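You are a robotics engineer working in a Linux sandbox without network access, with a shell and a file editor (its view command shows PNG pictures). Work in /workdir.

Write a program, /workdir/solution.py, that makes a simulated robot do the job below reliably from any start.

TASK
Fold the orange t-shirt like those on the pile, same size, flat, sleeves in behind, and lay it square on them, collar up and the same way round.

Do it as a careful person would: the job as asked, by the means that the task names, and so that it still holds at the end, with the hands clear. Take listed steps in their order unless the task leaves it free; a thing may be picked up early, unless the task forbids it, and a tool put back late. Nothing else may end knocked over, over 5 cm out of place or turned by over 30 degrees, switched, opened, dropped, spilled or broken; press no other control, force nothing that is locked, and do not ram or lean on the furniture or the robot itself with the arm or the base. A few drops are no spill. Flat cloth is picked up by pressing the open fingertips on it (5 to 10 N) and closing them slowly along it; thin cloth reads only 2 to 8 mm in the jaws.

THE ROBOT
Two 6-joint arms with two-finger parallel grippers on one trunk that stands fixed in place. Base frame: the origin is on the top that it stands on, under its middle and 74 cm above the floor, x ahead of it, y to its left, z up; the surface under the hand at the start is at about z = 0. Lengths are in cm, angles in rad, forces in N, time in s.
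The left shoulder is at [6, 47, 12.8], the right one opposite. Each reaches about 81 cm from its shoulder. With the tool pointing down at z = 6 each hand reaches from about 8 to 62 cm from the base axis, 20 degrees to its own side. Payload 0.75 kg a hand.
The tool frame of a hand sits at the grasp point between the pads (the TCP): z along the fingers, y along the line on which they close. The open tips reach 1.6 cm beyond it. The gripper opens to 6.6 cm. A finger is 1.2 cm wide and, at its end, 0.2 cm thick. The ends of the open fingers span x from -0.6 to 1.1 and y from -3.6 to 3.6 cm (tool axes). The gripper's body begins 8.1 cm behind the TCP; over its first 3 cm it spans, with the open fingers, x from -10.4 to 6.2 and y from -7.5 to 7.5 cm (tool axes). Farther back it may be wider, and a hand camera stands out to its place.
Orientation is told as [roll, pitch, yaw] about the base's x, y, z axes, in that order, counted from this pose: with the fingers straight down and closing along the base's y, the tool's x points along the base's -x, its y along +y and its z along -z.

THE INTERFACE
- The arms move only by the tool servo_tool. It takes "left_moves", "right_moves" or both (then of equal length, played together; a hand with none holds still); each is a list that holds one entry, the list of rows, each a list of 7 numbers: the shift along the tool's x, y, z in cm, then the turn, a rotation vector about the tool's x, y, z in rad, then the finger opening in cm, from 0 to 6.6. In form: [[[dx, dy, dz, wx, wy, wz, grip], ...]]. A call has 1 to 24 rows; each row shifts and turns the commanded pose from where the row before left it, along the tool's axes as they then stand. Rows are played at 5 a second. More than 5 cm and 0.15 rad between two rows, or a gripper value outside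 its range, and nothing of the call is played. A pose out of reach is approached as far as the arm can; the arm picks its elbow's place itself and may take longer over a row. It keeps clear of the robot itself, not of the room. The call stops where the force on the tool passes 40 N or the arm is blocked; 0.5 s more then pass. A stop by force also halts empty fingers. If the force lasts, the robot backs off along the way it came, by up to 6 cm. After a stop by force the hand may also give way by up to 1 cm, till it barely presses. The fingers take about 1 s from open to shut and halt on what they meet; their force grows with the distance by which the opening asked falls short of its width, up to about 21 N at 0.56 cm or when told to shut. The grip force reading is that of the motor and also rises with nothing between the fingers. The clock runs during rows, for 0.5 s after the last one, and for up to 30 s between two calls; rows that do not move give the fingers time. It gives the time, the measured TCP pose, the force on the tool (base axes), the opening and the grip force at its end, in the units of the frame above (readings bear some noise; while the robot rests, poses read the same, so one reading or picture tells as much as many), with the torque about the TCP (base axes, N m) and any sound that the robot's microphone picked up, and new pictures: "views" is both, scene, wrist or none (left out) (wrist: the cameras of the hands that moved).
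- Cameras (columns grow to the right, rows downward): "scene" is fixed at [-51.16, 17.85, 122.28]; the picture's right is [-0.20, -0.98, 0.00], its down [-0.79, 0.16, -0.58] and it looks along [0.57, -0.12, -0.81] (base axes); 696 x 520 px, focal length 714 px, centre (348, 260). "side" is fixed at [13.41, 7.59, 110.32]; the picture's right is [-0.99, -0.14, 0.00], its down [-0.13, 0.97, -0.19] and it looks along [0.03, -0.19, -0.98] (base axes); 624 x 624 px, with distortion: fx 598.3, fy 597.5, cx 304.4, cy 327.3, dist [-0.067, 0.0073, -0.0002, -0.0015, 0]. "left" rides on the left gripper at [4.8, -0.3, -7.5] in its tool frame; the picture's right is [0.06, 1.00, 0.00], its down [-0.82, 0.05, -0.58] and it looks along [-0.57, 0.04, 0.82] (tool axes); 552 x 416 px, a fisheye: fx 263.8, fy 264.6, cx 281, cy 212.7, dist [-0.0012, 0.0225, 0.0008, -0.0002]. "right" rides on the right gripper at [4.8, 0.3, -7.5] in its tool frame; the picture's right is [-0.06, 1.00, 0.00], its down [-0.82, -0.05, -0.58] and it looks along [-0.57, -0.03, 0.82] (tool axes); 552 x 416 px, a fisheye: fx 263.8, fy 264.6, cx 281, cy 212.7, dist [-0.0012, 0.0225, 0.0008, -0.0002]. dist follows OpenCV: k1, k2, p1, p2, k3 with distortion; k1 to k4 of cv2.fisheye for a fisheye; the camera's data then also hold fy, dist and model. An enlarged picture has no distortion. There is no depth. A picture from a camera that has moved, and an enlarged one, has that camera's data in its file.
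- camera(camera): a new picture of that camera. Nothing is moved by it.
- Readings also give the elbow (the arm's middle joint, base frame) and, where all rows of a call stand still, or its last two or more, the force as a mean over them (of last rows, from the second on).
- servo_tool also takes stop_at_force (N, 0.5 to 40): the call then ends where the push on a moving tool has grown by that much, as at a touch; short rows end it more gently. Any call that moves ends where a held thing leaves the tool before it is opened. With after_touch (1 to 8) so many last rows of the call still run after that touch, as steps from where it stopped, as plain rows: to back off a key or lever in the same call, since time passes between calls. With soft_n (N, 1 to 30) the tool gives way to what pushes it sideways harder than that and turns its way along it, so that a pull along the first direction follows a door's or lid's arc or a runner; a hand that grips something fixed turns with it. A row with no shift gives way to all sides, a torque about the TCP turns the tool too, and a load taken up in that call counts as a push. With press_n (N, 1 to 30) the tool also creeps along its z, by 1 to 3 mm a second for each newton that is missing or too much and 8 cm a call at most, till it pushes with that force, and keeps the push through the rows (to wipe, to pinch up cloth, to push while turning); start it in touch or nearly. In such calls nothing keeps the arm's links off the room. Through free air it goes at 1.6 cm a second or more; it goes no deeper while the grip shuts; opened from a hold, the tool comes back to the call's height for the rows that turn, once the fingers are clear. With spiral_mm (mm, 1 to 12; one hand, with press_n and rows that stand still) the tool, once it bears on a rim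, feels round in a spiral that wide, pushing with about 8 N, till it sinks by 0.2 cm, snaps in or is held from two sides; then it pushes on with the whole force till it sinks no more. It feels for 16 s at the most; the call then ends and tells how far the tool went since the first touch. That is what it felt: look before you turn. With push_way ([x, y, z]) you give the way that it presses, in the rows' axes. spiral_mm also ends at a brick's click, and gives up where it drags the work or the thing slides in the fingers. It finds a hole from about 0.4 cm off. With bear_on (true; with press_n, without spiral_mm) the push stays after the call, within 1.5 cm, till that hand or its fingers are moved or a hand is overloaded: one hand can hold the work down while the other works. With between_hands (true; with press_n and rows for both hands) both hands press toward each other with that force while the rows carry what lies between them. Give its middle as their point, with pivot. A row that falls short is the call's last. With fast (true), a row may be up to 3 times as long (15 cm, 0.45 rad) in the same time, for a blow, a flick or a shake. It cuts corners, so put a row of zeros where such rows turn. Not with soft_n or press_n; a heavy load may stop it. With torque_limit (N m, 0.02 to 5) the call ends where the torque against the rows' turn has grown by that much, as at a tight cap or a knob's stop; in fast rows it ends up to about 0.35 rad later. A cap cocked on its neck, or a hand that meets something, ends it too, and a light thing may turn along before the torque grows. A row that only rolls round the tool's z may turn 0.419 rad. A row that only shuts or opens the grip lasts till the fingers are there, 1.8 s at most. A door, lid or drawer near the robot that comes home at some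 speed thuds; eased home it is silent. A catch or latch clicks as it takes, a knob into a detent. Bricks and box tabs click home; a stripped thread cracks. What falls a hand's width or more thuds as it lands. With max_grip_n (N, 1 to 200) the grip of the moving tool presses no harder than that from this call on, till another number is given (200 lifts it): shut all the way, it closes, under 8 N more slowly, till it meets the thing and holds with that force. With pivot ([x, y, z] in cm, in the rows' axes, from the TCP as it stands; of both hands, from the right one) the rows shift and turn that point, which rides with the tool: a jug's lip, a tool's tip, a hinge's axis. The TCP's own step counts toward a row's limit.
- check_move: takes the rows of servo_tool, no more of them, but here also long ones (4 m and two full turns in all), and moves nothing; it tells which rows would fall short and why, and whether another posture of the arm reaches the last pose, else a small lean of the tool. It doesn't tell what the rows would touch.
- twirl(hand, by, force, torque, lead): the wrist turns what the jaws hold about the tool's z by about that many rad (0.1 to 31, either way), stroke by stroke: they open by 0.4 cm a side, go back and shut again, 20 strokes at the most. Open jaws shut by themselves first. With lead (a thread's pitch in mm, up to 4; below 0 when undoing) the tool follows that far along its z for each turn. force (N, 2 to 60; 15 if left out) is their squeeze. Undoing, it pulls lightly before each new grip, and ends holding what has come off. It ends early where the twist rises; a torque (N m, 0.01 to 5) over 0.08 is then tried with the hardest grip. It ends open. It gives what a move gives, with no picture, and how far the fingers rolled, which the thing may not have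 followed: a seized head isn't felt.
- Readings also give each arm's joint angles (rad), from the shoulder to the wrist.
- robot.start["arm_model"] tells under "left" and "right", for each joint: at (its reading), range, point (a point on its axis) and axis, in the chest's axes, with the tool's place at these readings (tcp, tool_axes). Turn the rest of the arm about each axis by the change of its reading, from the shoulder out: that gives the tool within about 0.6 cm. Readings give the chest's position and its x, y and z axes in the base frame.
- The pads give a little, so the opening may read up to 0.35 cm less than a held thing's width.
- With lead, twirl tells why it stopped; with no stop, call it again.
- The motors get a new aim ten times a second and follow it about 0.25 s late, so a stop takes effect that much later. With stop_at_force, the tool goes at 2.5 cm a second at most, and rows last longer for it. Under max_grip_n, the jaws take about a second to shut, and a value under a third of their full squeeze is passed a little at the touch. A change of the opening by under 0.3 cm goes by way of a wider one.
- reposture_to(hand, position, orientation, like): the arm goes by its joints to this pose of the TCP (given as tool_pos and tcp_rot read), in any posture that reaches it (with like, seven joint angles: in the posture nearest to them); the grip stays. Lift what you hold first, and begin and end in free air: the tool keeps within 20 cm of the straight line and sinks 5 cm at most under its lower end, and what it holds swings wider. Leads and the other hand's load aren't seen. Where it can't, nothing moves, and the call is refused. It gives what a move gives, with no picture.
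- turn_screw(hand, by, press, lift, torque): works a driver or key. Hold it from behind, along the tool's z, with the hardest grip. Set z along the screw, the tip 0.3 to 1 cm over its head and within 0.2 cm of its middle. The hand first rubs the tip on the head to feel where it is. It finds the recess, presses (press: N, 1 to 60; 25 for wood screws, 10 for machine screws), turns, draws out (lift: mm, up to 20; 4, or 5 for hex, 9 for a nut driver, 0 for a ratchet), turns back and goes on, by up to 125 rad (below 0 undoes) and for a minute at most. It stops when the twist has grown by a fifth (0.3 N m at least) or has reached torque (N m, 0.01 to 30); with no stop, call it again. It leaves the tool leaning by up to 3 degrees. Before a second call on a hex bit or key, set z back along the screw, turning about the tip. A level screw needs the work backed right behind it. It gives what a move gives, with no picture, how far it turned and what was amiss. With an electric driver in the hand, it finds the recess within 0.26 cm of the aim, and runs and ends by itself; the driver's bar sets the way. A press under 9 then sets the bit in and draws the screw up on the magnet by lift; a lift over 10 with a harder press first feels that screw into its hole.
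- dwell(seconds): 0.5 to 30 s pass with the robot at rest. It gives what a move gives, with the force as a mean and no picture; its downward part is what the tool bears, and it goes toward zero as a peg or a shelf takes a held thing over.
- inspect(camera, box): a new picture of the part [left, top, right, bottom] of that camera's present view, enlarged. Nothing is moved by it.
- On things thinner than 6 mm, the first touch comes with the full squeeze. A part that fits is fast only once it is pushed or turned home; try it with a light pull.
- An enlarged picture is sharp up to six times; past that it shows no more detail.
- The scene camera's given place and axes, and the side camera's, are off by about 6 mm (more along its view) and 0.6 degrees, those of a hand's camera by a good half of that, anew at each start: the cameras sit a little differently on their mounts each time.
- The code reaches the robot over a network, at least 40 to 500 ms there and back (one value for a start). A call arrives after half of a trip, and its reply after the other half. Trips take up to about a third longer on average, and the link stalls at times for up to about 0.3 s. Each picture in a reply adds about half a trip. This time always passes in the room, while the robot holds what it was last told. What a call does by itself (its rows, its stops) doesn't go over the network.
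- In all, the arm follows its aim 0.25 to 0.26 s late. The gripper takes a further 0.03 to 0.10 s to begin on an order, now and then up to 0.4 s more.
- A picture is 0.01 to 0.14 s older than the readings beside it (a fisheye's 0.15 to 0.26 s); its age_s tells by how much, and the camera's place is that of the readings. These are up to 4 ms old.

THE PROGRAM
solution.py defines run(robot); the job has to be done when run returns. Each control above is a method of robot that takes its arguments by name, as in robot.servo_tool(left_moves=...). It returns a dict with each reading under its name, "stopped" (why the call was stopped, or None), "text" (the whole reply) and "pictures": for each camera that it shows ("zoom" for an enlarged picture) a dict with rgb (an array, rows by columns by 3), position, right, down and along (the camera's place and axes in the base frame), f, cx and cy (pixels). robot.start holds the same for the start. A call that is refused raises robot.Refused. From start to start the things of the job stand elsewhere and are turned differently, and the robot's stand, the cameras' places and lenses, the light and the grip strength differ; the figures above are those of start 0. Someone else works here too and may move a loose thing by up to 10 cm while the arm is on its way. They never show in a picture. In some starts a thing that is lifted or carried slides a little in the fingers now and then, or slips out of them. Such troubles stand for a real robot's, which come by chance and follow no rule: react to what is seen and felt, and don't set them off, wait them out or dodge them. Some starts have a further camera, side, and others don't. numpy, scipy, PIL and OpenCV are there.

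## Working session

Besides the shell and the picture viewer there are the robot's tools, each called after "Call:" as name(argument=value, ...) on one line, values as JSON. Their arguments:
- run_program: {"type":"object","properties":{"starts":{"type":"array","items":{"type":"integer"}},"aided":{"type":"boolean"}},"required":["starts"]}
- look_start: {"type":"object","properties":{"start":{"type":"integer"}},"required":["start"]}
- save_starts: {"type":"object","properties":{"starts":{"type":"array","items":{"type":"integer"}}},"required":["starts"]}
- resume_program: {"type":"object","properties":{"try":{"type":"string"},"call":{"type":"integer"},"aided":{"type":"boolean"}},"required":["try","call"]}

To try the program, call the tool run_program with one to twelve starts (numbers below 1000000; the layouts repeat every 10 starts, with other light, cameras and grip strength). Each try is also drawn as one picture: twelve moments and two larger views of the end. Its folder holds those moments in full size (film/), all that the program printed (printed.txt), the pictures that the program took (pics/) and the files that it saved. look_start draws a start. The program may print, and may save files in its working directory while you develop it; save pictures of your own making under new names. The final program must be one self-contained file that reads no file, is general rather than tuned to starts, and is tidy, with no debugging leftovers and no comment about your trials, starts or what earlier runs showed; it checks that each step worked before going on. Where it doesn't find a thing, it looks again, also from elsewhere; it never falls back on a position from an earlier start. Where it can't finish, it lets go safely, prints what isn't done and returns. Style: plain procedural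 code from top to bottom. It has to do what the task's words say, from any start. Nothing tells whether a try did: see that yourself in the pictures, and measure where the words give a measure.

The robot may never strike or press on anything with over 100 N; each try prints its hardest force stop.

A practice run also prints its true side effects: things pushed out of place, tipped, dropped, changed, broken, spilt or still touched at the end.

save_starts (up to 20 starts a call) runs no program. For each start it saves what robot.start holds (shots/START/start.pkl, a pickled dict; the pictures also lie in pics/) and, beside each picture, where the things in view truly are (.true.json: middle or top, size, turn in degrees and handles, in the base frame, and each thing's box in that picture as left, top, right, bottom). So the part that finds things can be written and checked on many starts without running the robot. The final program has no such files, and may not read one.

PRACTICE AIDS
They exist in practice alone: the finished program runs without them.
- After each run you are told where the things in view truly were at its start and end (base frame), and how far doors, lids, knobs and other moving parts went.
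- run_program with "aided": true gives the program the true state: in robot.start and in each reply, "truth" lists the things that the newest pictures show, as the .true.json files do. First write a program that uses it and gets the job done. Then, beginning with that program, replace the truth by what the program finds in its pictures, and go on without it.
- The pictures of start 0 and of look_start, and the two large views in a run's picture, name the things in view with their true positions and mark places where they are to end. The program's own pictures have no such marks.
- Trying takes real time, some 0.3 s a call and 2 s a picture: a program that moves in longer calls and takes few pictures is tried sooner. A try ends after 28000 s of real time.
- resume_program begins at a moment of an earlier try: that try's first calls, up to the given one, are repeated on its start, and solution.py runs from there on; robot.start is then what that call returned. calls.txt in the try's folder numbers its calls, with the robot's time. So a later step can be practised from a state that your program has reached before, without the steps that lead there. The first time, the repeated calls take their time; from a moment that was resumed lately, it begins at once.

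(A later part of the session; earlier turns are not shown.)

```bash
cd /workdir; wc -l src/*.py dev/dbg.py dev/v1.py; cat mk.sh; cat src/g_steps.py
```

```text
   83 src/a_head.py
  147 src/b_motion.py
  133 src/c_vision.py
   67 src/d_model.py
   95 src/e_pile.py
  173 src/f_hands.py
  452 src/g_steps.py
   21 dev/dbg.py
    3 dev/v1.py
 1174 total
#!/bin/bash
cat src/a_head.py dev/dbg.py src/b_motion.py src/c_vision.py src/d_model.py src/e_pile.py src/f_hands.py src/g_steps.py $1 > solution.py
# ---------------------------------------------------------------- spreading the shirt

def within_reach(hand, points):
    """Which points a hand can pinch; the farther it reaches, the more it leans and the more room it needs from the pile."""
    far = reach(hand, points)
    return ((np.abs(far - 45) < 24) & (distance(points, (0, 0)) > 17) & (points[:, 0] < 58)
            & (off_pile(points) > np.interp(far, (50, 62), (5.5, 11))))


def tip_spot(hand, shirt, tip, depth, period):
    point = tip + depth * inward(shirt, tip)
    yaw = nearest_yaw(hand, point, angle_of(point - tip), period)
    return {hand: (point, nearest_yaw(hand, point, yaw_by_pile(point, yaw)))}


def loose_tip(shirt, liking):
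    """A spot on a part that stands out, by preference in a direction; or on the shoulder, if the shirt lies on the pile."""
    for hand in HANDS:
        points = outline(shirt)
        points = points[within_reach(hand, points)]
        if len(points):
            return tip_spot(hand, shirt, points[np.argmax(distance(points, GRID[shirt].mean(0)) + points @ liking)], 1.8, 180)
    pile = state["pile"]
    points = GRID[opened(shirt, 1.5) & (off_pile(GRID) < -2.5)]
    if not len(points):
        raise Setback("the shirt lies out of reach")
    shoulder = placed([pile["length"] / 2, pile["width"] / 2 - 4.5], pile["frame"])
    return {"left": (points[np.argmin(distance(points, shoulder))], pile["frame"][2])}


def far_end(shirt, hand):
    """A spot on the end that lies farthest from the other hand."""
    points = outline(shirt)
    return tip_spot(hand, shirt, points[np.argmax(distance(points, state[other(hand)]))], 1.5, 90)


def draw_out(hand):
    """Lift the shirt with one hand, trail it in a line across the table and take its lowest corner with the other."""
    start = state[hand][:2]
    track = {"left": [at([38, 12], 42), at([44, -8], 50, -50, (0, 0)), at([47, 16], 33), at([48, 39], 3, -30, 30 * way(-15))],
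             "right": [at([44, -2], 42), at([44, 8], 50, 50, (0, 0)), at([47, -18], 33), at([47, -30], 12, 30, 15 * way(15))]}
    move({hand: [at(start + 0.2 * (FRONT - start), 22, grip=0), *track[hand]]}, carrying=holds(hand))
    state["label"] = "dragged"  #dbg
    grasp(lambda shirt: far_end(shirt, other(hand)), find_shirt())


def snagged(hand):
    """Whether cloth hangs on the fingers of an open hand."""
    camera = state["robot"].camera(camera=hand)["pictures"][hand]
    beyond = fingertip(hand) + np.linspace((0, -4.5, 1), (0, 4.5, 1), 19) @ measured_pose(hand)[1].T
    return ndimage.map_coordinates(orange(camera["rgb"]), project(camera, beyond).T[::-1], order=0).sum() > 1


def take_up(liking):
    """Pinch a part of the shirt that stands out, unless it hangs on a finger already; gives the hand that has it."""
    for hand in HANDS:
        if snagged(hand):
            return hand
    state["label"] = "start"  #dbg
    grasp(lambda shirt: loose_tip(shirt, liking), find_shirt(), gap=5, height=1.0)
    hand = next(hand for hand in HANDS if holds(hand))
    if not state["shift"][other(hand)].any():
        state["shift"][other(hand)] = state["shift"][hand]
    return hand


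def free_cuff(shirt):
    """The cuff that sticks out when the shirt was laid down by its other cuff and a hem corner, if it lies so."""
    beyond = GRID[..., 0] > 37
    fits = [fit_flat(shirt, np.array([33, GRID[shirt].mean(0)[1], angle]), 1.0, beyond) for angle in (45, -45)]
    frame, misfit = min(fits, key=lambda fit: fit[1])
    say("cuff", frame, misfit, area(shirt & (GRID[..., 0] > 45)))  #dbg
    if misfit > 85 or not 20 < abs(frame[2]) < 70 or area(shirt & (GRID[..., 0] > 45)) < 120:
        return {}
    hand, side = ("right", -1) if frame[2] > 0 else ("left", 1)
    points = outline(shirt)
    return tip_spot(hand, shirt, points[np.argmin(distance(points, placed([5, 23.5 * side], frame)))], 2.0, 1)


def shows_hem(shirt, tolerance):
    hem, misfit = fit_hem(shirt)
    say("hem", hem, misfit)  #dbg
    return misfit < tolerance and abs(hem[2]) < 20


def lay_in_front(spans, track):
    """Hang the shirt between the hands and lay it down with its lower end pointing away."""
    carry({hand: [at(z=16), at(point, track[0][1] + 3, yaw, (0, 0))] for (hand, point), yaw in zip(pair(FRONT, 0, spans[0] - 6).items(), (-55, 55))})
    span = stretch(FRONT, 0, spans)
    say("span", span)  #dbg
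    lay(pair(np.array([30, FRONT[1]]), 0, span - 1.5), 180, track)


def lay_by_cuffs():
    """Lay the shirt down by the corners that the hands hold, then by both cuffs; tells whether its hem then lies spread out."""
    lay_in_front((43, 46, 48, 50, 52), [(24, 30, 0), (24, 27, 0), (19, 22, 0), (12.5, 14, 0), (4, 4.5, 0), (1, 2, 0)])
    state["label"] = "diag"  #dbg
    shirt = find_shirt()
    if not shows_hem(shirt, 22):
        cuff = free_cuff(shirt)
        if not cuff:
            return False
        let_go(cuff)
        grasp(lambda shirt: {hand: free_cuff(shirt).get(hand, spot) for hand, spot in cuff.items()}, shirt)
    lay_in_front((41, 43.5), [(24, 35, 0)] * 3 + [(23, 33, 0), (5, 17, 0), (1, 8, 0), (0, 2, 0)])
    state["label"] = "rect"  #dbg
    return shows_hem(find_shirt(), 30)


def shake_out(folded):
    """Work from corner to corner until the shirt lies on its front with the hem spread out."""
    liking = LEFTWARD if folded else RIGHTWARD
    for _ in range(5):
        hand = take_up(liking)
        say("shake", hand, folded, liking)  #dbg
        draw_out(hand)
        if folded:
            put_down([hand])
            draw_out(other(hand))
        spread = lay_by_cuffs()
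        face_up = spread and shows_print(GRID[..., 0] < 58)
        if face_up:
            # The shirt turns over when the left hand goes on with the right hand's cuff.
            put_down(["left"])
            carry({"right": [at(z=20), at([43, -18], 46), at([44, -3], 25), at([42, 12], 6)]})
        put_down(["right"] if face_up else HANDS)
        if spread and not face_up:
            state["label"] = "ready"  #dbg
            return find_shirt()
        folded, liking = False, LEFTWARD if face_up else OUTWARD
        if state["reply"]["clock"] > PATIENCE: break  #dbg
    raise Setback("the shirt did not open out on its front")


def folding_places():
    """Frames for laying the shirt out clear of everything, and for folding it within reach of both hands."""
    frames = np.stack(np.meshgrid(np.arange(30, 40, 0.5), np.arange(10, 32, 0.5), np.arange(140, 166, 2.0)), -1).reshape(-1, 3)

    def spots(*points):
        points = np.array(points, float)
        return frames[:, None, :2] + points[:, :1] * way(frames[:, 2]).T[:, None] + points[:, 1:] * way(frames[:, 2] + 90).T[:, None]

    def cost(*lacks):
        return sum(np.maximum(lack.max(-1), 0) ** 2 for lack in lacks)

    room = cost(2 * (spots([-24, -7], HEM * MIRROR)[..., 0] - 58), 8 - distance(spots(CUFF, SEAM), (0, 0)),
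                15 - reach("left", spots(NECK, NECK * MIRROR, SEAM * MIRROR)))
    laying = cost(1.5 * (1.5 - off_pile(spots(*np.linspace(SEAM, HEM, 12)))), 1.5 * (2.5 - off_pile(spots(CUFF, UNDER_CUFF))),
                  reach("right", spots([-20, 14])) - 66)
    folding = cost(reach("right", spots([19, 7.5], [-21, 7.5])) - 66, 19 - reach("left", spots([19, -7.5])),
                   3 - off_pile(spots(*np.linspace([19, 9.5], [-21, 9.5], 12))))
    both = np.argmin(room + laying + folding + 0.01 * frames[:, 1])
    if (room + laying + folding)[both] < 9:
        return frames[both], frames[both]
    second = frames[np.argmin(room + folding + 0.02 * frames[:, 1])]
    return frames[np.argmin(room + laying + 0.02 * (distance(frames, second) - 6) ** 2 + 0.025 * (frames[:, 2] - second[2]) ** 2)], second


def hem_corners(shirt):
    hem, _ = fit_hem(shirt)
    spots = {}
    for hand, side in (("left", 1), ("right", -1)):
        across = side_edge(shirt, hem, -4, side) - 2 * side
        spots[hand] = placed([top_edge(shirt, hem, across) - 0.8, across], hem), hem[2] + 90
    return spots


def edge_spot(shirt, frame, sleeve, side):
    """A spot for the left hand on a sleeve, or on the side edge near the hem, with room for the outer finger beside the pile."""
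    along = -16.0
    if sleeve:
        along = 1 + max(np.arange(5.5, 9.6, 0.5), key=lambda x: min(side * side_edge(shirt, frame, x, side), 18.2) - 0.2 * x)
    across = side_edge(shirt, frame, along, side) - side * (0.9 if sleeve else 0.5)
    while off_pile(placed([along, across + 2.5 * side], frame)) < 1.2:
        across -= 0.3 * side
    return {"left": (placed([along, across], frame), frame[2] - 180)}


def lay_flat(shirt, place):
    """Hang the shirt by its hem corners and lay it out on its front beside the pile; the right hand keeps its corner."""
    back = place[2] - 180
    grasp(hem_corners, shirt)
    span = distance(fingertip("left"), fingertip("right"))
    carry({hand: [at(state[hand][:2] - (10, 0), 16), at(state[hand][:2] - (14, 0), 40), at(point, 47, back + 90, (0, 0))]
           for hand, point in pair(place[:2], back, span).items()})
    span = max(stretch(place[:2], back, (28.5, 30)), span)
    say("span", span)  #dbg
    lay(pair(placed([-20, 0], place) + (state["shift"]["left"] + state["shift"]["right"]) / 2, back, span), back,
        [(left, 46, 0) for left in (23, 27, 31, 35, 39, 42, 43.5, 44, 44, 44, 44)]
        + [(44, 43, 0), (36, 37, 0), (20, 22.5, 0), (3, 4.5, 12), (0, 2, 12)])
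    put_down(["left"])
    state["label"] = "flat"  #dbg
    shirt = find_shirt()
    frame, misfit = fit_flat(shirt, place, 0.2, distance(GRID, fingertip("right")) > 9)
    say("flat", frame, misfit)  #dbg
    if misfit > 140 or shows_print(shirt):
        raise Setback("the shirt did not lie flat on its front")
    return shirt, frame


# ---------------------------------------------------------------- folding

def side_edges(shirt, frame, side):
    return np.array([side_edge(shirt, frame, along, side) for along in STATIONS])


def along_line(frame, across):
    """The frame moved onto the line that lies so far across it at the stations."""
    slope, middle = stats.siegelslopes(across, STATIONS)
    return np.array([*placed([0, middle], frame), frame[2] + np.degrees(slope)])


def fold_held_edge(frame, held, line, rise):
    """Fold what the hands hold over a line along the shirt, allowing for the cloth that the bend takes up; look at the result."""
    say("pinched at", *held.values(), "line", line)  #dbg
    ends = {hand: placed([x, 2 * line - y + np.clip(0.5 * (y - line), -2.4, 2.4)], frame) for hand, (x, y) in held.items()}
    tilts = {"left": state["left"][4:6] + 35 * np.sign(line) * way(frame[2] + 90), "right": np.zeros(2)}
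    move(swing(ends, 2.0, tilts, rise), step=4)
    put_down(held)
    state["label"] = "side"  #dbg
    return find_shirt()


def fold_near_side(shirt, frame, closer, line):
    """Fold in the side next to the pile by its sleeve and hem corner, first sliding the shirt to a closer frame if there is one."""
    grasp(lambda shirt: edge_spot(shirt, frame, True, 1), shirt)
    held = {hand: within(held_point(hand), frame) for hand in HANDS}
    if closer is not None:
        carry({hand: [at(placed(held[hand] - (0, z / 3), step) + state["shift"][hand], z, state[hand][3] + step[2] - frame[2], (0, 0))
                      for step in (frame, closer)] for hand, z in (("left", 9), ("right", 2.5))}, step=2.5)
        frame = closer
    shirt = fold_held_edge(frame, {"left": held["left"] - (0, 0.8), "right": held["right"] + (0, 2.9)}, line, 0.38 if closer is None else 0.2)
    frame, misfit = fit_flat(shirt, frame, 0.2, within(GRID, frame)[..., 1] < 6)
    say("shifted", frame, misfit, side_edges(shirt, frame, 1))  #dbg
    return shirt, frame


def fold_in(shirt, frame, sleeve, side, line):
    """Fold a sleeve or the lower part of a side in over a line, unless it is there already; the other edge tells how the shirt slid."""
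    for leeway in (2.3, 2.9, 3.5):
        if side * side_edge(shirt, frame, 7.0 if sleeve else -16.0, side) < line + leeway:
            break
        other_edge = side_edges(shirt, frame, -side)
        grasp(lambda shirt: edge_spot(shirt, frame, sleeve, side), shirt)
        shirt = fold_held_edge(frame, {"left": within(held_point("left"), frame)}, side * line, 0.38 if sleeve else 0.7)
        frame = along_line(frame, side_edges(shirt, frame, -side) - other_edge)
        say("shifted", frame, side_edges(shirt, frame, side))  #dbg
    return shirt, frame


def middle_line(shirt, frame):
    return along_line(frame, (side_edges(shirt, frame, 1) + side_edges(shirt, frame, -1)) / 2)


def collar_middle(shirt, frame):
    """How far across a frame the collar lies, going by its two ends, which stand out from the shoulders."""
    return np.mean([farthest(shirt, frame, (1, 0.1 * side), lambda x, y: side * y > 1.5)[1] for side in (1, -1)])


def fold_sides(shirt, frame, closer):
    """Fold both sides in with their sleeves, so that a strip almost as wide as the pile remains."""
    half = state["pile"]["width"] / 2 - 0.7
    shirt, frame = fold_near_side(shirt, frame, closer, half)
    shirt, frame = fold_in(shirt, frame, True, 1, half)
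    shirt, frame = fold_in(shirt, frame, False, 1, half - 0.8)
    surplus = np.clip(0.4 * (side_edge(shirt, frame, 7.0, 1) - half + 0.5), -0.5, 1)
    shirt, frame = fold_in(shirt, frame, True, -1, half + 0.2 - surplus)
    shirt, frame = fold_in(shirt, frame, False, -1, half - 2.1)
    closeup("zstrip", frame, 24)  #dbg
    neck, frame = placed([NECK[0], 0], frame), middle_line(shirt, frame)
    widths = side_edges(shirt, frame, 1) - side_edges(shirt, frame, -1)
    say("strip", widths, collar_middle(shirt, frame), within(neck, frame)[1])  #dbg
    if np.abs(widths - 2 * half)[2:].max() > 4 or abs(collar_middle(shirt, frame) + within(neck, frame)[1]) > 4.4:
        raise Setback("the sides did not fold straight")
    return shirt, frame


def shoulders(shirt, frame):
    """Spots beside the two ends of the collar."""
    frame = middle_line(shirt, frame)
    middle = np.mean([side_edge(shirt, frame, 14, side) for side in (1, -1)]) / 2
    along = farthest(shirt, frame, (1, 0))[0] - 3.5
    acrosses = [middle + side * np.clip(side * (side_edge(shirt, frame, along, side) - middle) - 1.5, 5.5, 6.8) for side in (-1, 1)]
    left, right = (placed([top_edge(shirt, frame, across) - 2.0, across], frame) for across in acrosses)
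    yaw, lean = (frame[2] - 90, -6) if reach("left", left) > 21 else (bearing("left", left) + 135, 0)
    return {"left": (left, yaw, lean * way(yaw)), "right": (right, bearing("right", right), 34 * way(bearing("right", right)))}


def crease_slope(shirt, frame):
    across = np.arange(-6.0, 7)
    return np.polyfit(across, [top_edge(shirt, frame, y) for y in across], 1)[0]


def fold_in_half(shirt, frame):
    """Bring the shoulders down over the hem, which turns the collar up; on the way, even out the pull so that the crease runs square."""
    for _ in range(3):
        shirt = grasp(lambda shirt: shoulders(shirt, frame), shirt, gap=5.8, height=0.4)
        frame = middle_line(shirt, frame)
        crease = farthest(shirt, frame, (1, 0))[0] - state["pile"]["length"] - 0.8
        held = {hand: within(held_point(hand), frame) for hand in HANDS}
        say("pinched at", *held.values(), "crease", crease)  #dbg
        ends = {hand: placed([2 * crease - x, y], frame) for hand, (x, y) in held.items()}
        paths = swing(ends, 2.2, {"left": np.zeros(2), "right": 38 * way(80)}, 0.29)
        back = {hand: [at(state[hand], 1.5)] for hand in HANDS}
        move({hand: path[:1] for hand, path in paths.items()}, step=3)
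        if all(holds(hand) for hand in HANDS):
            break
        move(back)
        put_down()
        shirt = find_shirt()
    else:
        raise Setback("the shoulders slipped out of the fingers")
    carry({hand: path[1:4] for hand, path in paths.items()}, step=4)
    state["label"] = "mid"  #dbg
    slope = crease_slope(find_shirt(1.5), frame)
    say("slope", np.degrees(slope))  #dbg
    for hand in HANDS:
        for aim in paths[hand][4:]:
            aim[:2] -= np.clip(1.3 * slope * held[hand][1], -1.5, 1.5) * way(frame[2])
    move({hand: path[4:] for hand, path in paths.items()}, step=4)
    keep("over", state["robot"].camera(camera="side"))  #dbg
    put_down()
    state["label"] = "half"  #dbg
    shirt = find_shirt(1.5)
    angle = frame[2] - 180 - np.degrees(crease_slope(shirt, frame)) / 2
    say("slope", 2 * (frame[2] - 180 - angle))  #dbg
    frame, length, width = box_around(shirt, angle)
    say("half", frame, length, width, "fill", 100 * area(shirt) / length / width)  #dbg
    closeup("zhalf", frame, 17)  #dbg
    if not is_folded(shirt, angle, 3.2, 0.8):
        raise Setback("the shirt did not fold in half neatly")
    return shirt, np.array([*frame[:2], angle])


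def is_folded(shirt, angle, tolerance, fill):
    """Whether the shirt is square and of the pile's size, with nothing sticking out at its sides."""
    frame, length, width = box_around(shirt, angle)
    sides = np.quantile(within(GRID[shirt], frame)[:, 1], (0.1, 0.9))
    sticking_out = width / 2 - np.abs(sides).min() - np.ptp(sides) / 8
    return (max(abs(length - state["pile"]["length"]), abs(width - state["pile"]["width"])) < tolerance
            and sticking_out < tolerance - 1 and area(shirt) > fill * length * width and not shows_print(shirt))


# ---------------------------------------------------------------- stacking

def facing_tilt(hand, angle, back=0):
    """The tilt with which the hands clear each other across the shirt, and the mast as they lean back from it."""
    return (0.3 * back - 33 * SIDES[hand]) * way(angle + 90) - back * way(angle)


def crease_spots(shirt, frame):
    """Spots on the crease, far enough in for the folded sides to hang straight from them."""
    crease = farthest(shirt, frame, (-1, 0))[0]
    middle = np.mean([side_edge(shirt, frame, crease + 4, side) for side in (1, -1)])
    spots = {}
    for hand, side in SIDES.items():
        across = middle + 6 * side
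        edge = farthest(shirt, frame, (-1, 0), lambda x, y: np.abs(y - across) < 0.4)[0]
        spots[hand] = placed([edge + 1.2, across], frame), frame[2] - 90 * side, facing_tilt(hand, frame[2])
    return spots


def lay_on_pile(shirt, frame):
    """Hang the folded shirt by its crease and lay it on the pile, collar first."""
    _, length, _ = box_around(shirt, frame[2])
    grasp(lambda shirt: crease_spots(shirt, frame), shirt, gap=5, height=1.3)
    held = {hand: within(held_point(hand), frame) for hand in HANDS}
    say("held at", *held.values())  #dbg
    middle, hang = (held["left"] + held["right"]) / 2, length - 3.5
    yaws = {hand: state[hand][3] - frame[2] for hand in HANDS}

    def go(frame, origin, track):
        paths = {hand: [] for hand in HANDS}
        for along, z, back in track:
            for hand in HANDS:
                point = placed(held[hand] - middle + origin + (along, 0), frame) + state["shift"][hand]
                paths[hand].append(at(point, z + sag(hand, point), yaws[hand] + frame[2], facing_tilt(hand, frame[2], back)))
        carry(paths, step=3.5)

    high = PILE_TOP + hang + 7
    go(frame, middle, [(0, ground(frame) + 5, 0), (0.6 * hang, high, 0)])
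    keep("hang", state["robot"].camera(camera="scene"))  #dbg
    goal, origin = follow_pile() + (0, 0, 1.5), (3.4 - length / 2, 0)
    go(goal, origin, [(hang, high - 1.5, 0)] * 3)
    keep("hang2", state["robot"].camera(camera="scene"))  #dbg
    go(goal, origin, [(along, PILE_TOP + z, back) for along, z, back in (
        (hang, hang + 0.5, 0), (0.47 * hang, 0.53 * hang, 8), (2, 3.7, 28), (0, 2.0, 28))])
    carry({hand: [at(2 * state[hand][:2] - fingertip(hand)[:2])] for hand in HANDS})
    keep("held_end", state["robot"].camera(camera="side"))  #dbg
    move({hand: [at(grip=3.5), at(z=PILE_TOP + 12)] for hand in HANDS}, step=3)


def pat_down():
    """Pat out the bulges that the fingers have left along the crease."""
    path = []
    for spot in ((-7, -4.5), (-7, 4.5), (-1, 4.5), (-1, -4.5)):
        point = placed(spot, state["pile"]["frame"]) + state["shift"]["right"]
        path += [at(point, PILE_TOP + z, bearing("right", point), (0, 0), 4) for z in (9, 3.3, 1.8, 1.8, 9, 9)]
    move({"right": path})


def check_stack():
    """See that the shirt lies folded on the pile, edge over edge, with its collar in the middle."""
    goal, pile = follow_pile(), state["pile"]
    state["label"] = "end"  #dbg
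    shirt = find_shirt(PILE_TOP + 1.5)
    frame, length, width = box_around(shirt, goal[2])
    points = within(outline(shirt), goal)
    edges = np.abs([points.max(0), points.min(0)]) - [pile["length"] / 2, pile["width"] / 2]
    closeup("zend", goal, 17)  #dbg
    say("end", within(frame[:2], goal), frame[2] - goal[2], length, width, "fill", 100 * area(shirt) / length / width, "edges", edges, "collar", collar_middle(shirt, frame))  #dbg
    if not is_folded(shirt, goal[2], 2.4, 0.855) or abs(collar_middle(shirt, frame)) > 2.8:
        raise Setback("the fold came loose on the way to the pile")
    if np.abs(edges).max() > 2.3 or abs(frame[2] - goal[2]) > 7:
        raise Setback("the shirt does not lie square on the pile")


def run(robot):
    take_over(robot)
    state["cameras"] = fixed_cameras()
    for attempt in range(ATTEMPTS):
        try:
            step_aside()
            if "pile" not in state:
                state["label"] = "pile"  #dbg
                state["pile"] = find_pile()
            shirt = shake_out(attempt > 0)
            if FORCE and "halved" in state: return print("spread again")  #dbg
            follow_pile()
            first, second = folding_places()
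            state["place"], state["second"] = first, second; say("places", first, second)  #dbg
            shirt, frame = lay_flat(shirt, first)
            shirt, frame = fold_sides(shirt, frame, second if (first != second).any() else None)
            state["halved"] = 1  #dbg
            shirt, frame = fold_in_half(shirt, frame)
            lay_on_pile(shirt, frame)
            step_aside()
            pat_down()
            step_aside(["right"])
            check_stack()
            print("The orange shirt lies folded on the pile.")
            if FORCE: raise Setback("forced")  #dbg
            return
        except (Setback, robot.Refused) as setback:
            trouble = str(setback)
            say("SETBACK", trouble, traceback.format_exc()[-600:])  #dbg
        try:
            free_hands()
        except (Setback, robot.Refused) as setback:
            trouble = str(setback)
        if state["reply"]["clock"] > PATIENCE: break  #dbg
    print("Not done: the orange shirt does not lie neatly folded on the pile, because " + trouble + ".")
```

```bash
cd /workdir; cat src/a_head.py src/b_motion.py src/f_hands.py; cat dev/v1.py dev/dbg.py
```

```text
"""Spread the orange t-shirt, fold it like those on the pile and lay it on them.

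Lengths are in cm and angles in degrees. A hand's aim is the vector
[fingertip x, y, z, yaw, tilt of the fingers toward x, toward y, finger opening].
"""
import contextlib
import re

import cv2
import numpy as np
from scipy import ndimage, optimize, stats
from scipy.spatial.transform import Rotation

HANDS = ("left", "right")
SIDES = {"left": 1, "right": -1}
SHOULDER = {"left": np.array([6.0, 47.0, 12.8]), "right": np.array([6.0, -47.0, 12.8])}
FINGERS_DOWN = np.diag([-1.0, 1.0, -1.0])
TIP, OPEN = 1.6, 6.6
HAND_LENGTH, FOREARM, UPPER_ARM = 21.6, 30.0, 30.6
HAND_HULL = np.array([[x, side * y, -9.7] for x, y in ((-12, 3), (-3, 7.5), (3, 7.5), (6.2, 1)) for side in (1, -1)])
MAX_SPAN, MAX_WRIST_BEND, MAX_TURN = 58.0, 2.1, 0.145
WALL_X, SHELF_X, SHELF_Z = 61.5, 45.5, 65.0
MAST = np.array([[np.clip((7 - z) / 3, -16.5, 0), 0, z] for z in np.arange(2, 72, 0.5)])
PILE_TOP, ROUNDED_EDGES = 4.2, 0.9
FRONT = np.array([47.0, 7.0])
LEFTWARD, RIGHTWARD, OUTWARD = (0.15, 0.4), (0.1, -0.25), (1.0, 0.0)
ATTEMPTS = 10

# The table is mapped from above: rows run toward -x, columns toward -y.
MAP_X, MAP_Y, MAP_SHAPE, PX = 62.0, 62.0, (350, 520), 5

state = {}


class Setback(Exception):
    """A step did not work; the shirt has to be looked at again."""


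# ---------------------------------------------------------------- geometry

def unit(v):
    return np.asarray(v, float) / (np.linalg.norm(v) + 1e-9)


def way(angle):
    return np.array([np.cos(np.radians(angle)), np.sin(np.radians(angle))])


def angle_of(v):
    return float(np.degrees(np.arctan2(v[1], v[0])))


def wrap(angle, period=360):
    return (angle + period / 2) % period - period / 2


def placed(points, frame):
    """Points of a frame (x, y, angle), in table coordinates."""
    return np.asarray(points, float) @ np.array([way(frame[2]), way(frame[2] + 90)]) + frame[:2]


def within(points, frame):
    """Table points in the coordinates of a frame (x, y, angle)."""
    return (np.asarray(points, float) - frame[:2]) @ np.array([way(frame[2]), way(frame[2] + 90)]).T


def distance(a, b):
    return np.linalg.norm(np.asarray(a, float)[..., :2] - np.asarray(b, float)[..., :2], axis=-1)


def to_map(points):
    points = np.asarray(points, float)
    return np.stack([MAP_Y - points[..., 1], MAP_X - points[..., 0]], -1) * PX - 0.5


def from_map(pixels):
    pixels = (np.asarray(pixels, float) + 0.5) / PX
    return np.stack([MAP_X - pixels[..., 1], MAP_Y - pixels[..., 0]], -1)


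GRID = from_map(np.stack(np.meshgrid(np.arange(MAP_SHAPE[1]), np.arange(MAP_SHAPE[0])), -1))


# ---------------------------------------------------------------- arms

def bearing(hand, point):
    return angle_of(np.asarray(point[:2]) - SHOULDER[hand][:2])


def reach(hand, point):
    return distance(point, SHOULDER[hand])


def other(hand):
    return HANDS[hand == "left"]


def tool_axes(yaw, tilts):
    tilts = np.radians(np.atleast_2d(tilts))
    tilted = Rotation.from_rotvec(np.c_[tilts[:, 1], -tilts[:, 0], np.zeros(len(tilts))])
    return tilted.as_matrix() @ (Rotation.from_euler("z", yaw, degrees=True).as_matrix() @ FINGERS_DOWN)


def workable_tilt(hand, aim, direction):
    """An aim's tilt, increased in a direction until the arm reaches it and the hand clears the wall."""
    tilts = aim[4:6] + np.arange(0, 110, 0.5)[:, None] * direction
    axes = tool_axes(aim[3], tilts)
    wrist = aim[:3] - HAND_LENGTH * axes[:, :, 2] - SHOULDER[hand]
    span, out = np.linalg.norm(wrist, axis=1), np.linalg.norm(wrist[:, :2], axis=1)
    slope = np.arctan2(out, wrist[:, 2]) + np.arccos(
        np.clip((span ** 2 + FOREARM ** 2 - UPPER_ARM ** 2) / (2 * FOREARM * span), -1, 1))
    forearm = np.c_[wrist[:, :2] * (np.sin(slope) / out)[:, None], np.cos(slope)]
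    bend = np.arccos(np.clip((forearm * axes[:, :, 2]).sum(1), -1, 1))
    excess = np.max([span - MAX_SPAN, 10 * (bend - MAX_WRIST_BEND),
                     aim[0] + (axes[:, 0] @ HAND_HULL.T).max(1) - WALL_X], axis=0)
    return tilts[np.argmin(np.maximum(excess, 0))]


def pose(hand, aim):
    axes = tool_axes(aim[3], workable_tilt(hand, aim, way(bearing(hand, aim))))[0]
    return aim[:3] - TIP * axes[:, 2], axes


def measured_pose(hand):
    reply = state["reply"]
    return np.array(reply[hand + "_tool_pos"]), Rotation.from_euler("xyz", reply[hand + "_tcp_rot"]).as_matrix() @ FINGERS_DOWN


def fingertip(hand):
    position, axes = measured_pose(hand)
    return position + TIP * axes[:, 2]


def holds(hand):
    return state[hand][6] == 0 and state["reply"][hand + "_finger_gap"] > 0.05


def sag(hand, point):
    """How far the soft arm hangs below its command."""
    return np.interp(reach(hand, point), (45, 70), (0.2, 1.2))


def command_read_off(hand):
    position, axes = measured_pose(hand)
    return position + (0, 0, sag(hand, position)), axes


def mend_command(hand):
    """Stops shift the commanded pose unseen; a hand at rest in free air shows by how much."""
    (position, axes), (told, told_axes) = command_read_off(hand), state["commanded"][hand]
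    turn = Rotation.from_matrix(axes @ told_axes.T).as_rotvec()
    state["commanded"][hand] = (position - np.clip(position - told, (-0.6, -0.6, -0.3), (0.6, 0.6, 0.3)),
                                Rotation.from_rotvec(turn - np.clip(turn, -0.025, 0.025)).as_matrix() @ told_axes)


def take_over(robot):
    state.update(robot=robot, reply=robot.start, commanded={}, shift={hand: np.zeros(2) for hand in HANDS})
    for hand in HANDS:
        position, axes = state["commanded"][hand] = command_read_off(hand)
        tilt = unit(axes[:2, 2]) * np.degrees(np.arccos(np.clip(-axes[2, 2], -1, 1)))
        turned = FINGERS_DOWN @ tool_axes(0, tilt)[0].T @ axes
        yaw = bearing(hand, position) + wrap(angle_of(turned[:2, 1]) - 90 - bearing(hand, position))
        state[hand] = np.array([*fingertip(hand), yaw, *tilt, min(robot.start[hand + "_finger_gap"], OPEN)])


def at(point=(None, None), z=None, yaw=None, tilt=(None, None), grip=None):
    """An aim; what is left out stays as it is."""
    return np.array([*point[:2], z, yaw, *tilt, grip], float)


def rows_between(poses, aims):
    return np.array([[*(a.T @ (q - p)), *Rotation.from_matrix(a.T @ b).as_rotvec(), np.clip(aim[6], 0, OPEN)]
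                     for (p, a), (q, b), aim in zip(poses, poses[1:], aims)])


def plan(stations, step):
    """Rows that lead the hands through the stations: for each row its station, and each hand's aim, pose and row."""
    here = {hand: (state[hand], state["commanded"][hand]) for hand in stations[0]}
    planned = []
    for station in stations:
        goals = [station]
        while goals:
            ahead = {hand: (aim, pose(hand, aim)) for hand, aim in goals.pop().items()}
            rows = {hand: rows_between([here[hand][1], ahead[hand][1]], [ahead[hand][0]])[0] for hand in here}
            parts = max(max(np.linalg.norm(row[:3]) / step, np.linalg.norm(row[3:6]) / MAX_TURN) for row in rows.values())
            parts = int(np.ceil(parts))
            if parts > 1 and max(np.abs(ahead[hand][0] - here[hand][0]).max() for hand in here) > 0.8:
                goals += [{hand: here[hand][0] + (ahead[hand][0] - here[hand][0]) * k / parts for hand in here}
                          for k in range(parts, 0, -1)]
                continue
            parts = max(parts, 1)
            planned += [(station, ahead, {hand: [*(row[:6] / parts), row[6]] for hand, row in rows.items()})] * parts
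            here = ahead
    return planned


def move(paths, step=4.8, views=None, carrying=False):
    """Lead each hand of paths through its list of aims, both in step; when carrying, stop where a hand loses the cloth."""
    stations, aims = [], {hand: state[hand] for hand in paths}
    for i in range(max(len(path) for path in paths.values())):
        asked = {hand: path[min(i, len(path) - 1)] for hand, path in paths.items()}
        aims = {hand: np.where(np.isnan(asked[hand]), aims[hand], asked[hand]) for hand in paths}
        stations.append(aims)
    planned, stops = plan(stations, step), 0
    while planned:
        call = {hand + "_moves": [[[float(v) for v in rows[hand]] for _, _, rows in planned[:24]]] for hand in paths}
        if views and len(planned) <= 24:
            call["views"] = views
        reply = state["reply"] = state["robot"].servo_tool(**call)
        halted = [hand for hand in paths if reply["stopped"] or re.search(f"(^|{hand} hand )out of reach", reply["text"], re.M)]
        last_row = re.search(r"row (\d+)", reply["stopped"] or reply["text"]) if halted else None
        done = int(np.clip(int(last_row.group(1)) if last_row else 24, 1, len(planned)))
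        station, reached, _ = planned[done - 1]
        planned = planned[done:]
        for hand in paths:
            state[hand], state["commanded"][hand] = reached[hand][0].copy(), reached[hand][1]
        log(reply, paths)  #dbg
        for hand in paths:
            if hand in halted or np.linalg.norm(fingertip(hand) - state[hand][:3]) > 8:
                state[hand][:3], state["commanded"][hand] = fingertip(hand), command_read_off(hand)
        if carrying and not all(holds(hand) for hand in paths):
            raise Setback("the cloth slipped out of the fingers")
        if halted:
            stops += 1
            if stops > 2 or "left the tool" not in (reply["stopped"] or "left the tool"):
                raise Setback(reply["stopped"] or "a hand could not reach its place")
            planned = plan(stations[[s is station for s in stations].index(True):], step)



# ---------------------------------------------------------------- handling cloth

def off_pile(points):
    """How far points lie outside the pile."""
    pile = state["pile"]
    return (np.abs(within(points, pile["frame"])) - [pile["length"] / 2, pile["width"] / 2]).max(-1)


def ground(point, margin=0.0):
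    return PILE_TOP * (off_pile(point[:2]) < margin)


def nearest_yaw(hand, point, yaw, period=180):
    return bearing(hand, point) + wrap(yaw - bearing(hand, point), period)


def yaw_by_pile(point, yaw):
    """Close to the pile, the fingers have to open along its edge."""
    pile = state["pile"]
    if off_pile(point) > 6.5:
        return yaw
    return pile["frame"][2] + 90 * np.argmax(np.abs(within(point, pile["frame"])) - [pile["length"] / 2, pile["width"] / 2])


def grip_pose(hand, point, yaw, tilt=(0, 0)):
    """The yaw and the least tilt that reach a point of the table with both fingertips level."""
    aside = wrap(yaw - bearing(hand, point), 180)
    for limit in (45, 20, 0):
        lean = np.clip(aside, -limit, limit)
        turned = yaw + (lean - aside) * (reach(hand, point) > 56 or limit < 45)
        needed = workable_tilt(hand, at(point + 1.5 * way(bearing(hand, point)), 0, turned, tilt, 0), way(bearing(hand, point) + lean))
        if np.linalg.norm(needed) < 54:
            return turned, needed
    raise Setback("the shirt lies out of reach")


def hover(spots, shirt, height):
    """Bring the hands over their spots; their own cameras tell where the cloth lies, and whether it still does as mapped."""
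    paths = {}
    for hand, (point, *stance) in spots.items():
        if point[0] > WALL_X - 2.5 or not 14 < reach(hand, point) < 73 or distance(point, (0, 0)) < 7:
            raise Setback("the shirt lies out of reach")
        low = max(ground(point) + height + 4.5, ground(point, 4) + 1.8)
        clear = max(low + 4, ground(point, 6) + 7)
        paths[hand] = [at(z=max(clear, state[hand][2])), at(point + state["shift"][hand], clear, *grip_pose(hand, point, *stance), OPEN),
                       at(z=low), at()]
    move(paths, views="wrist")
    for hand in spots:
        mend_command(hand)
    keep("hover", spots=spots, mask=shirt, shift=dict(state["shift"]))  #dbg
    for hand, (point, *_) in spots.items():
        view, free = top_view(hand, state["reply"]["pictures"][hand], ground(point) + height)
        weight = free * np.exp(-distance(GRID, point + state["shift"][hand]) ** 2 / 50)
        more, mismatch = offset(shifted(shirt, state["shift"][hand]), np.ones(MAP_SHAPE, bool), shirt_colours(view), weight)
        say("shift", hand, state["shift"][hand] + more, "mismatch", mismatch, "of", float(weight.sum() / PX ** 2))  #dbg
        if mismatch > 10 or np.linalg.norm(more) > 3.5:
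            return False
        state["shift"][hand] = state["shift"][hand] + more
    return True


def pinch(points, gap, height, firmer):
    """Press the open fingertips on the cloth and close them along it."""
    goals = {hand: point + state["shift"][hand] for hand, point in points.items()}
    aims = {hand: goal - 0.4 * way(bearing(hand, goal)) for hand, goal in goals.items()}
    for _ in range(2):
        move({hand: [at(aim, ground(points[hand]) + z, grip=gap) for z in (height + 2.2, height + 0.7, 0.65 - reach(hand, aim) / 65)]
              for hand, aim in aims.items()})
        aims = {hand: aim + goals[hand] - fingertip(hand)[:2] for hand, aim in aims.items() if distance(fingertip(hand), goals[hand]) > 1.0}
        if not aims:
            break
    for _ in range(2):
        loose = [hand for hand in points if state["reply"][hand + "_ft_force"][2] < 5]
        if loose:
            move({hand: [at(z=state[hand][2] - reach(hand, points[hand]) / 105), at()] for hand in loose})
    depths = {hand: fingertip(hand)[2] - (1 + firmer) * (reach(hand, goal) / 69) ** 1.3 for hand, goal in goals.items()}
    try:
        move({hand: [at(z=z) for z in np.linspace(state[hand][2], depth, 4)[1:]] + [at(grip=gap / 2), at(grip=0)] for hand, depth in depths.items()})
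    except Setback:
        move({hand: [at(z=depth + 0.2), at(grip=0)] for hand, depth in depths.items()})
    return all(holds(hand) for hand in points)


def grasp(choose, shirt, gap=4.0, height=0.3):
    """Pinch the shirt at the spots (point, yaw, tilt) that choose picks on its map; look again after a miss. Gives the latest map."""
    for attempt in range(4):
        spots = choose(shirt)
        if hover(spots, shirt, height) or attempt > 0:
            with contextlib.suppress(Setback):
                if pinch({hand: spot[0] for hand, spot in spots.items()}, min(gap + 0.7 * attempt, OPEN), height, 0.15 * attempt):
                    return shirt
        put_down(spots)
        shirt = find_shirt()
    raise Setback("the fingers caught no cloth")


def held_point(hand):
    """The point of the map that a hand holds."""
    return fingertip(hand)[:2] - state["shift"][hand]


def carry(paths, step=4.8):
    move(paths, step, carrying=True)


def let_go(hands):
    """Open the hands and draw them off the cloth along their fingers."""
    paths = {}
    for hand in hands:
        back = [state[hand][:3] - length * state["commanded"][hand][1][:, 2] for length in (1.8, 5.5)]
        paths[hand] = [at(z=max(state[hand][2], fingertip(hand)[2])), at(grip=max(3.5, state[hand][6]))] + [at(point, point[2]) for point in back] + [at(z=max(back[1][2], 12))]
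    move(paths)


def step_aside(hands=HANDS):
    rest = {"left": (27, 54), "right": (30, -38)}
    move({hand: [at(rest[hand], 26, bearing(hand, rest[hand]), (0, 0))] for hand in hands})


def put_down(hands=HANDS):
    let_go(hands)
    step_aside(hands)


def free_hands():
    """Free both hands, laying what one of them carries on the table in front."""
    carrying = [hand for hand in HANDS if holds(hand) and fingertip(hand)[2] > 10][:1]
    others = [hand for hand in HANDS if hand not in carrying]
    put_down(others)
    for hand in carrying:
        point = FRONT * (1, 2 * np.sign(SHOULDER[hand][1]))
        move({hand: [at(point, max(state[hand][2], 30), bearing(hand, point), (0, 0)), at(z=6)]})
        put_down(carrying)


def pair(middle, direction, span):
    """Where the two hands stand, side by side across a direction."""
    return {"left": middle + span / 2 * way(direction + 90), "right": middle - span / 2 * way(direction + 90)}


def stretch(middle, direction, spans):
    """Part the hands by stages until the cloth between them is taut; gives the span that keeps it nearly so."""
    for span in spans:
        carry({hand: [at(point)] for hand, point in pair(middle, direction, span).items()})
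        lag = span - distance(fingertip("left"), fingertip("right"))
        if lag > 1.7:
            return span - 2 * lag + 2.5
    return span - 1


def lay(ends, direction, track):
    """Lay hanging cloth out behind the hands, which travel in a direction; a track lists the way left to go, height and tilt."""
    carry({hand: [at(end - left * way(direction), max(z, ground(end - left * way(direction), 5) + 2.3), tilt=tilt * way(direction))
                  for left, z, tilt in track] for hand, end in ends.items()})


def swing(ends, height, tilts, rise):
    """Paths that swing the held edge over to its ends, tilting the hands on the way; rise is their height for their length."""
    paths = {}
    for hand, end in ends.items():
        start, end = state[hand].copy(), end + state["shift"][hand]
        length = distance(start, end)
        if rise > 0.5:
            track = [(0.2, 0.45 * length + 1), (0.7, rise * length + 1.2), (1.1, 0.55 * length + 1), (1.06, height + 1.5), (1, height)]
        else:
            track = [((1 - np.cos(a)) / 2, np.interp(a, (0, np.pi), (max(start[2], 0.5), height)) + (rise * length + 0.8) * np.sin(a))
                     for a in np.linspace(0, np.pi, 7)[1:]]
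        paths[hand] = [at(start[:2] + part * (end - start[:2]), z, tilt=start[4:6] + min(part, 1) * (tilts[hand] - start[4:6]))
                       for part, z in track]
    return paths





PATIENCE, FORCE = 420, START % 2 == 0
import os, pickle, time, traceback
T0=time.time(); COUNT=[0]
START=int(re.search(r"start(\d+)",os.getcwd()).group(1)) if "start" in os.getcwd() else 0
def say(*a):
    with open("log.txt","a") as f: print(*[np.round(x,1).tolist() if isinstance(x,(np.ndarray,float,np.floating)) else x for x in a],file=f)
def log(r,hands):
    extra=[l for l in r["text"].split("\n") if not l.startswith(("left_","right_","chest","clock","left joints","right joints","pictures"))]
    if extra: say("  TEXT",str(extra)[:300])
    for h in hands:
        say(f"  [{time.time()-T0:.0f}s {r['clock']}] {h[0]}",state[h],"err",np.array(r[h+'_tool_pos'])-state['commanded'][h][0],"F",r[h+'_ft_force'],"gap",r[h+'_finger_gap'])
def keep(name,reply=None,**kw):
    reply=reply or state["reply"]
    t=[x for x in reply.get("truth") or [] if x["name"].startswith("orange")]
    t=t[0] if t else None
    say(f"#{COUNT[0]:02d} {name}",*([t.get(k) for k in ("own_corners","neck","top_z")] if t else []))
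    pickle.dump(dict(kw,pictures=reply["pictures"],truth=t,reply={k:v for k,v in reply.items() if k not in("pictures","arm_model")}),open(f"s{COUNT[0]:02d}_{name}.pkl","wb")); COUNT[0]+=1
def closeup(name,centre,r=22,camera="side"):
    cam=state["robot"].start["pictures"][camera];H,W=cam["rgb"].shape[:2]
    uv=project(cam,[[centre[0]+x,centre[1]+y,0] for x in (-r,r) for y in (-r,r)])
    keep(name,state["robot"].inspect(camera=camera,box=[int(x) for x in np.clip([*uv.min(0),*uv.max(0)],0,[W-1,H-1]*2)]))
```

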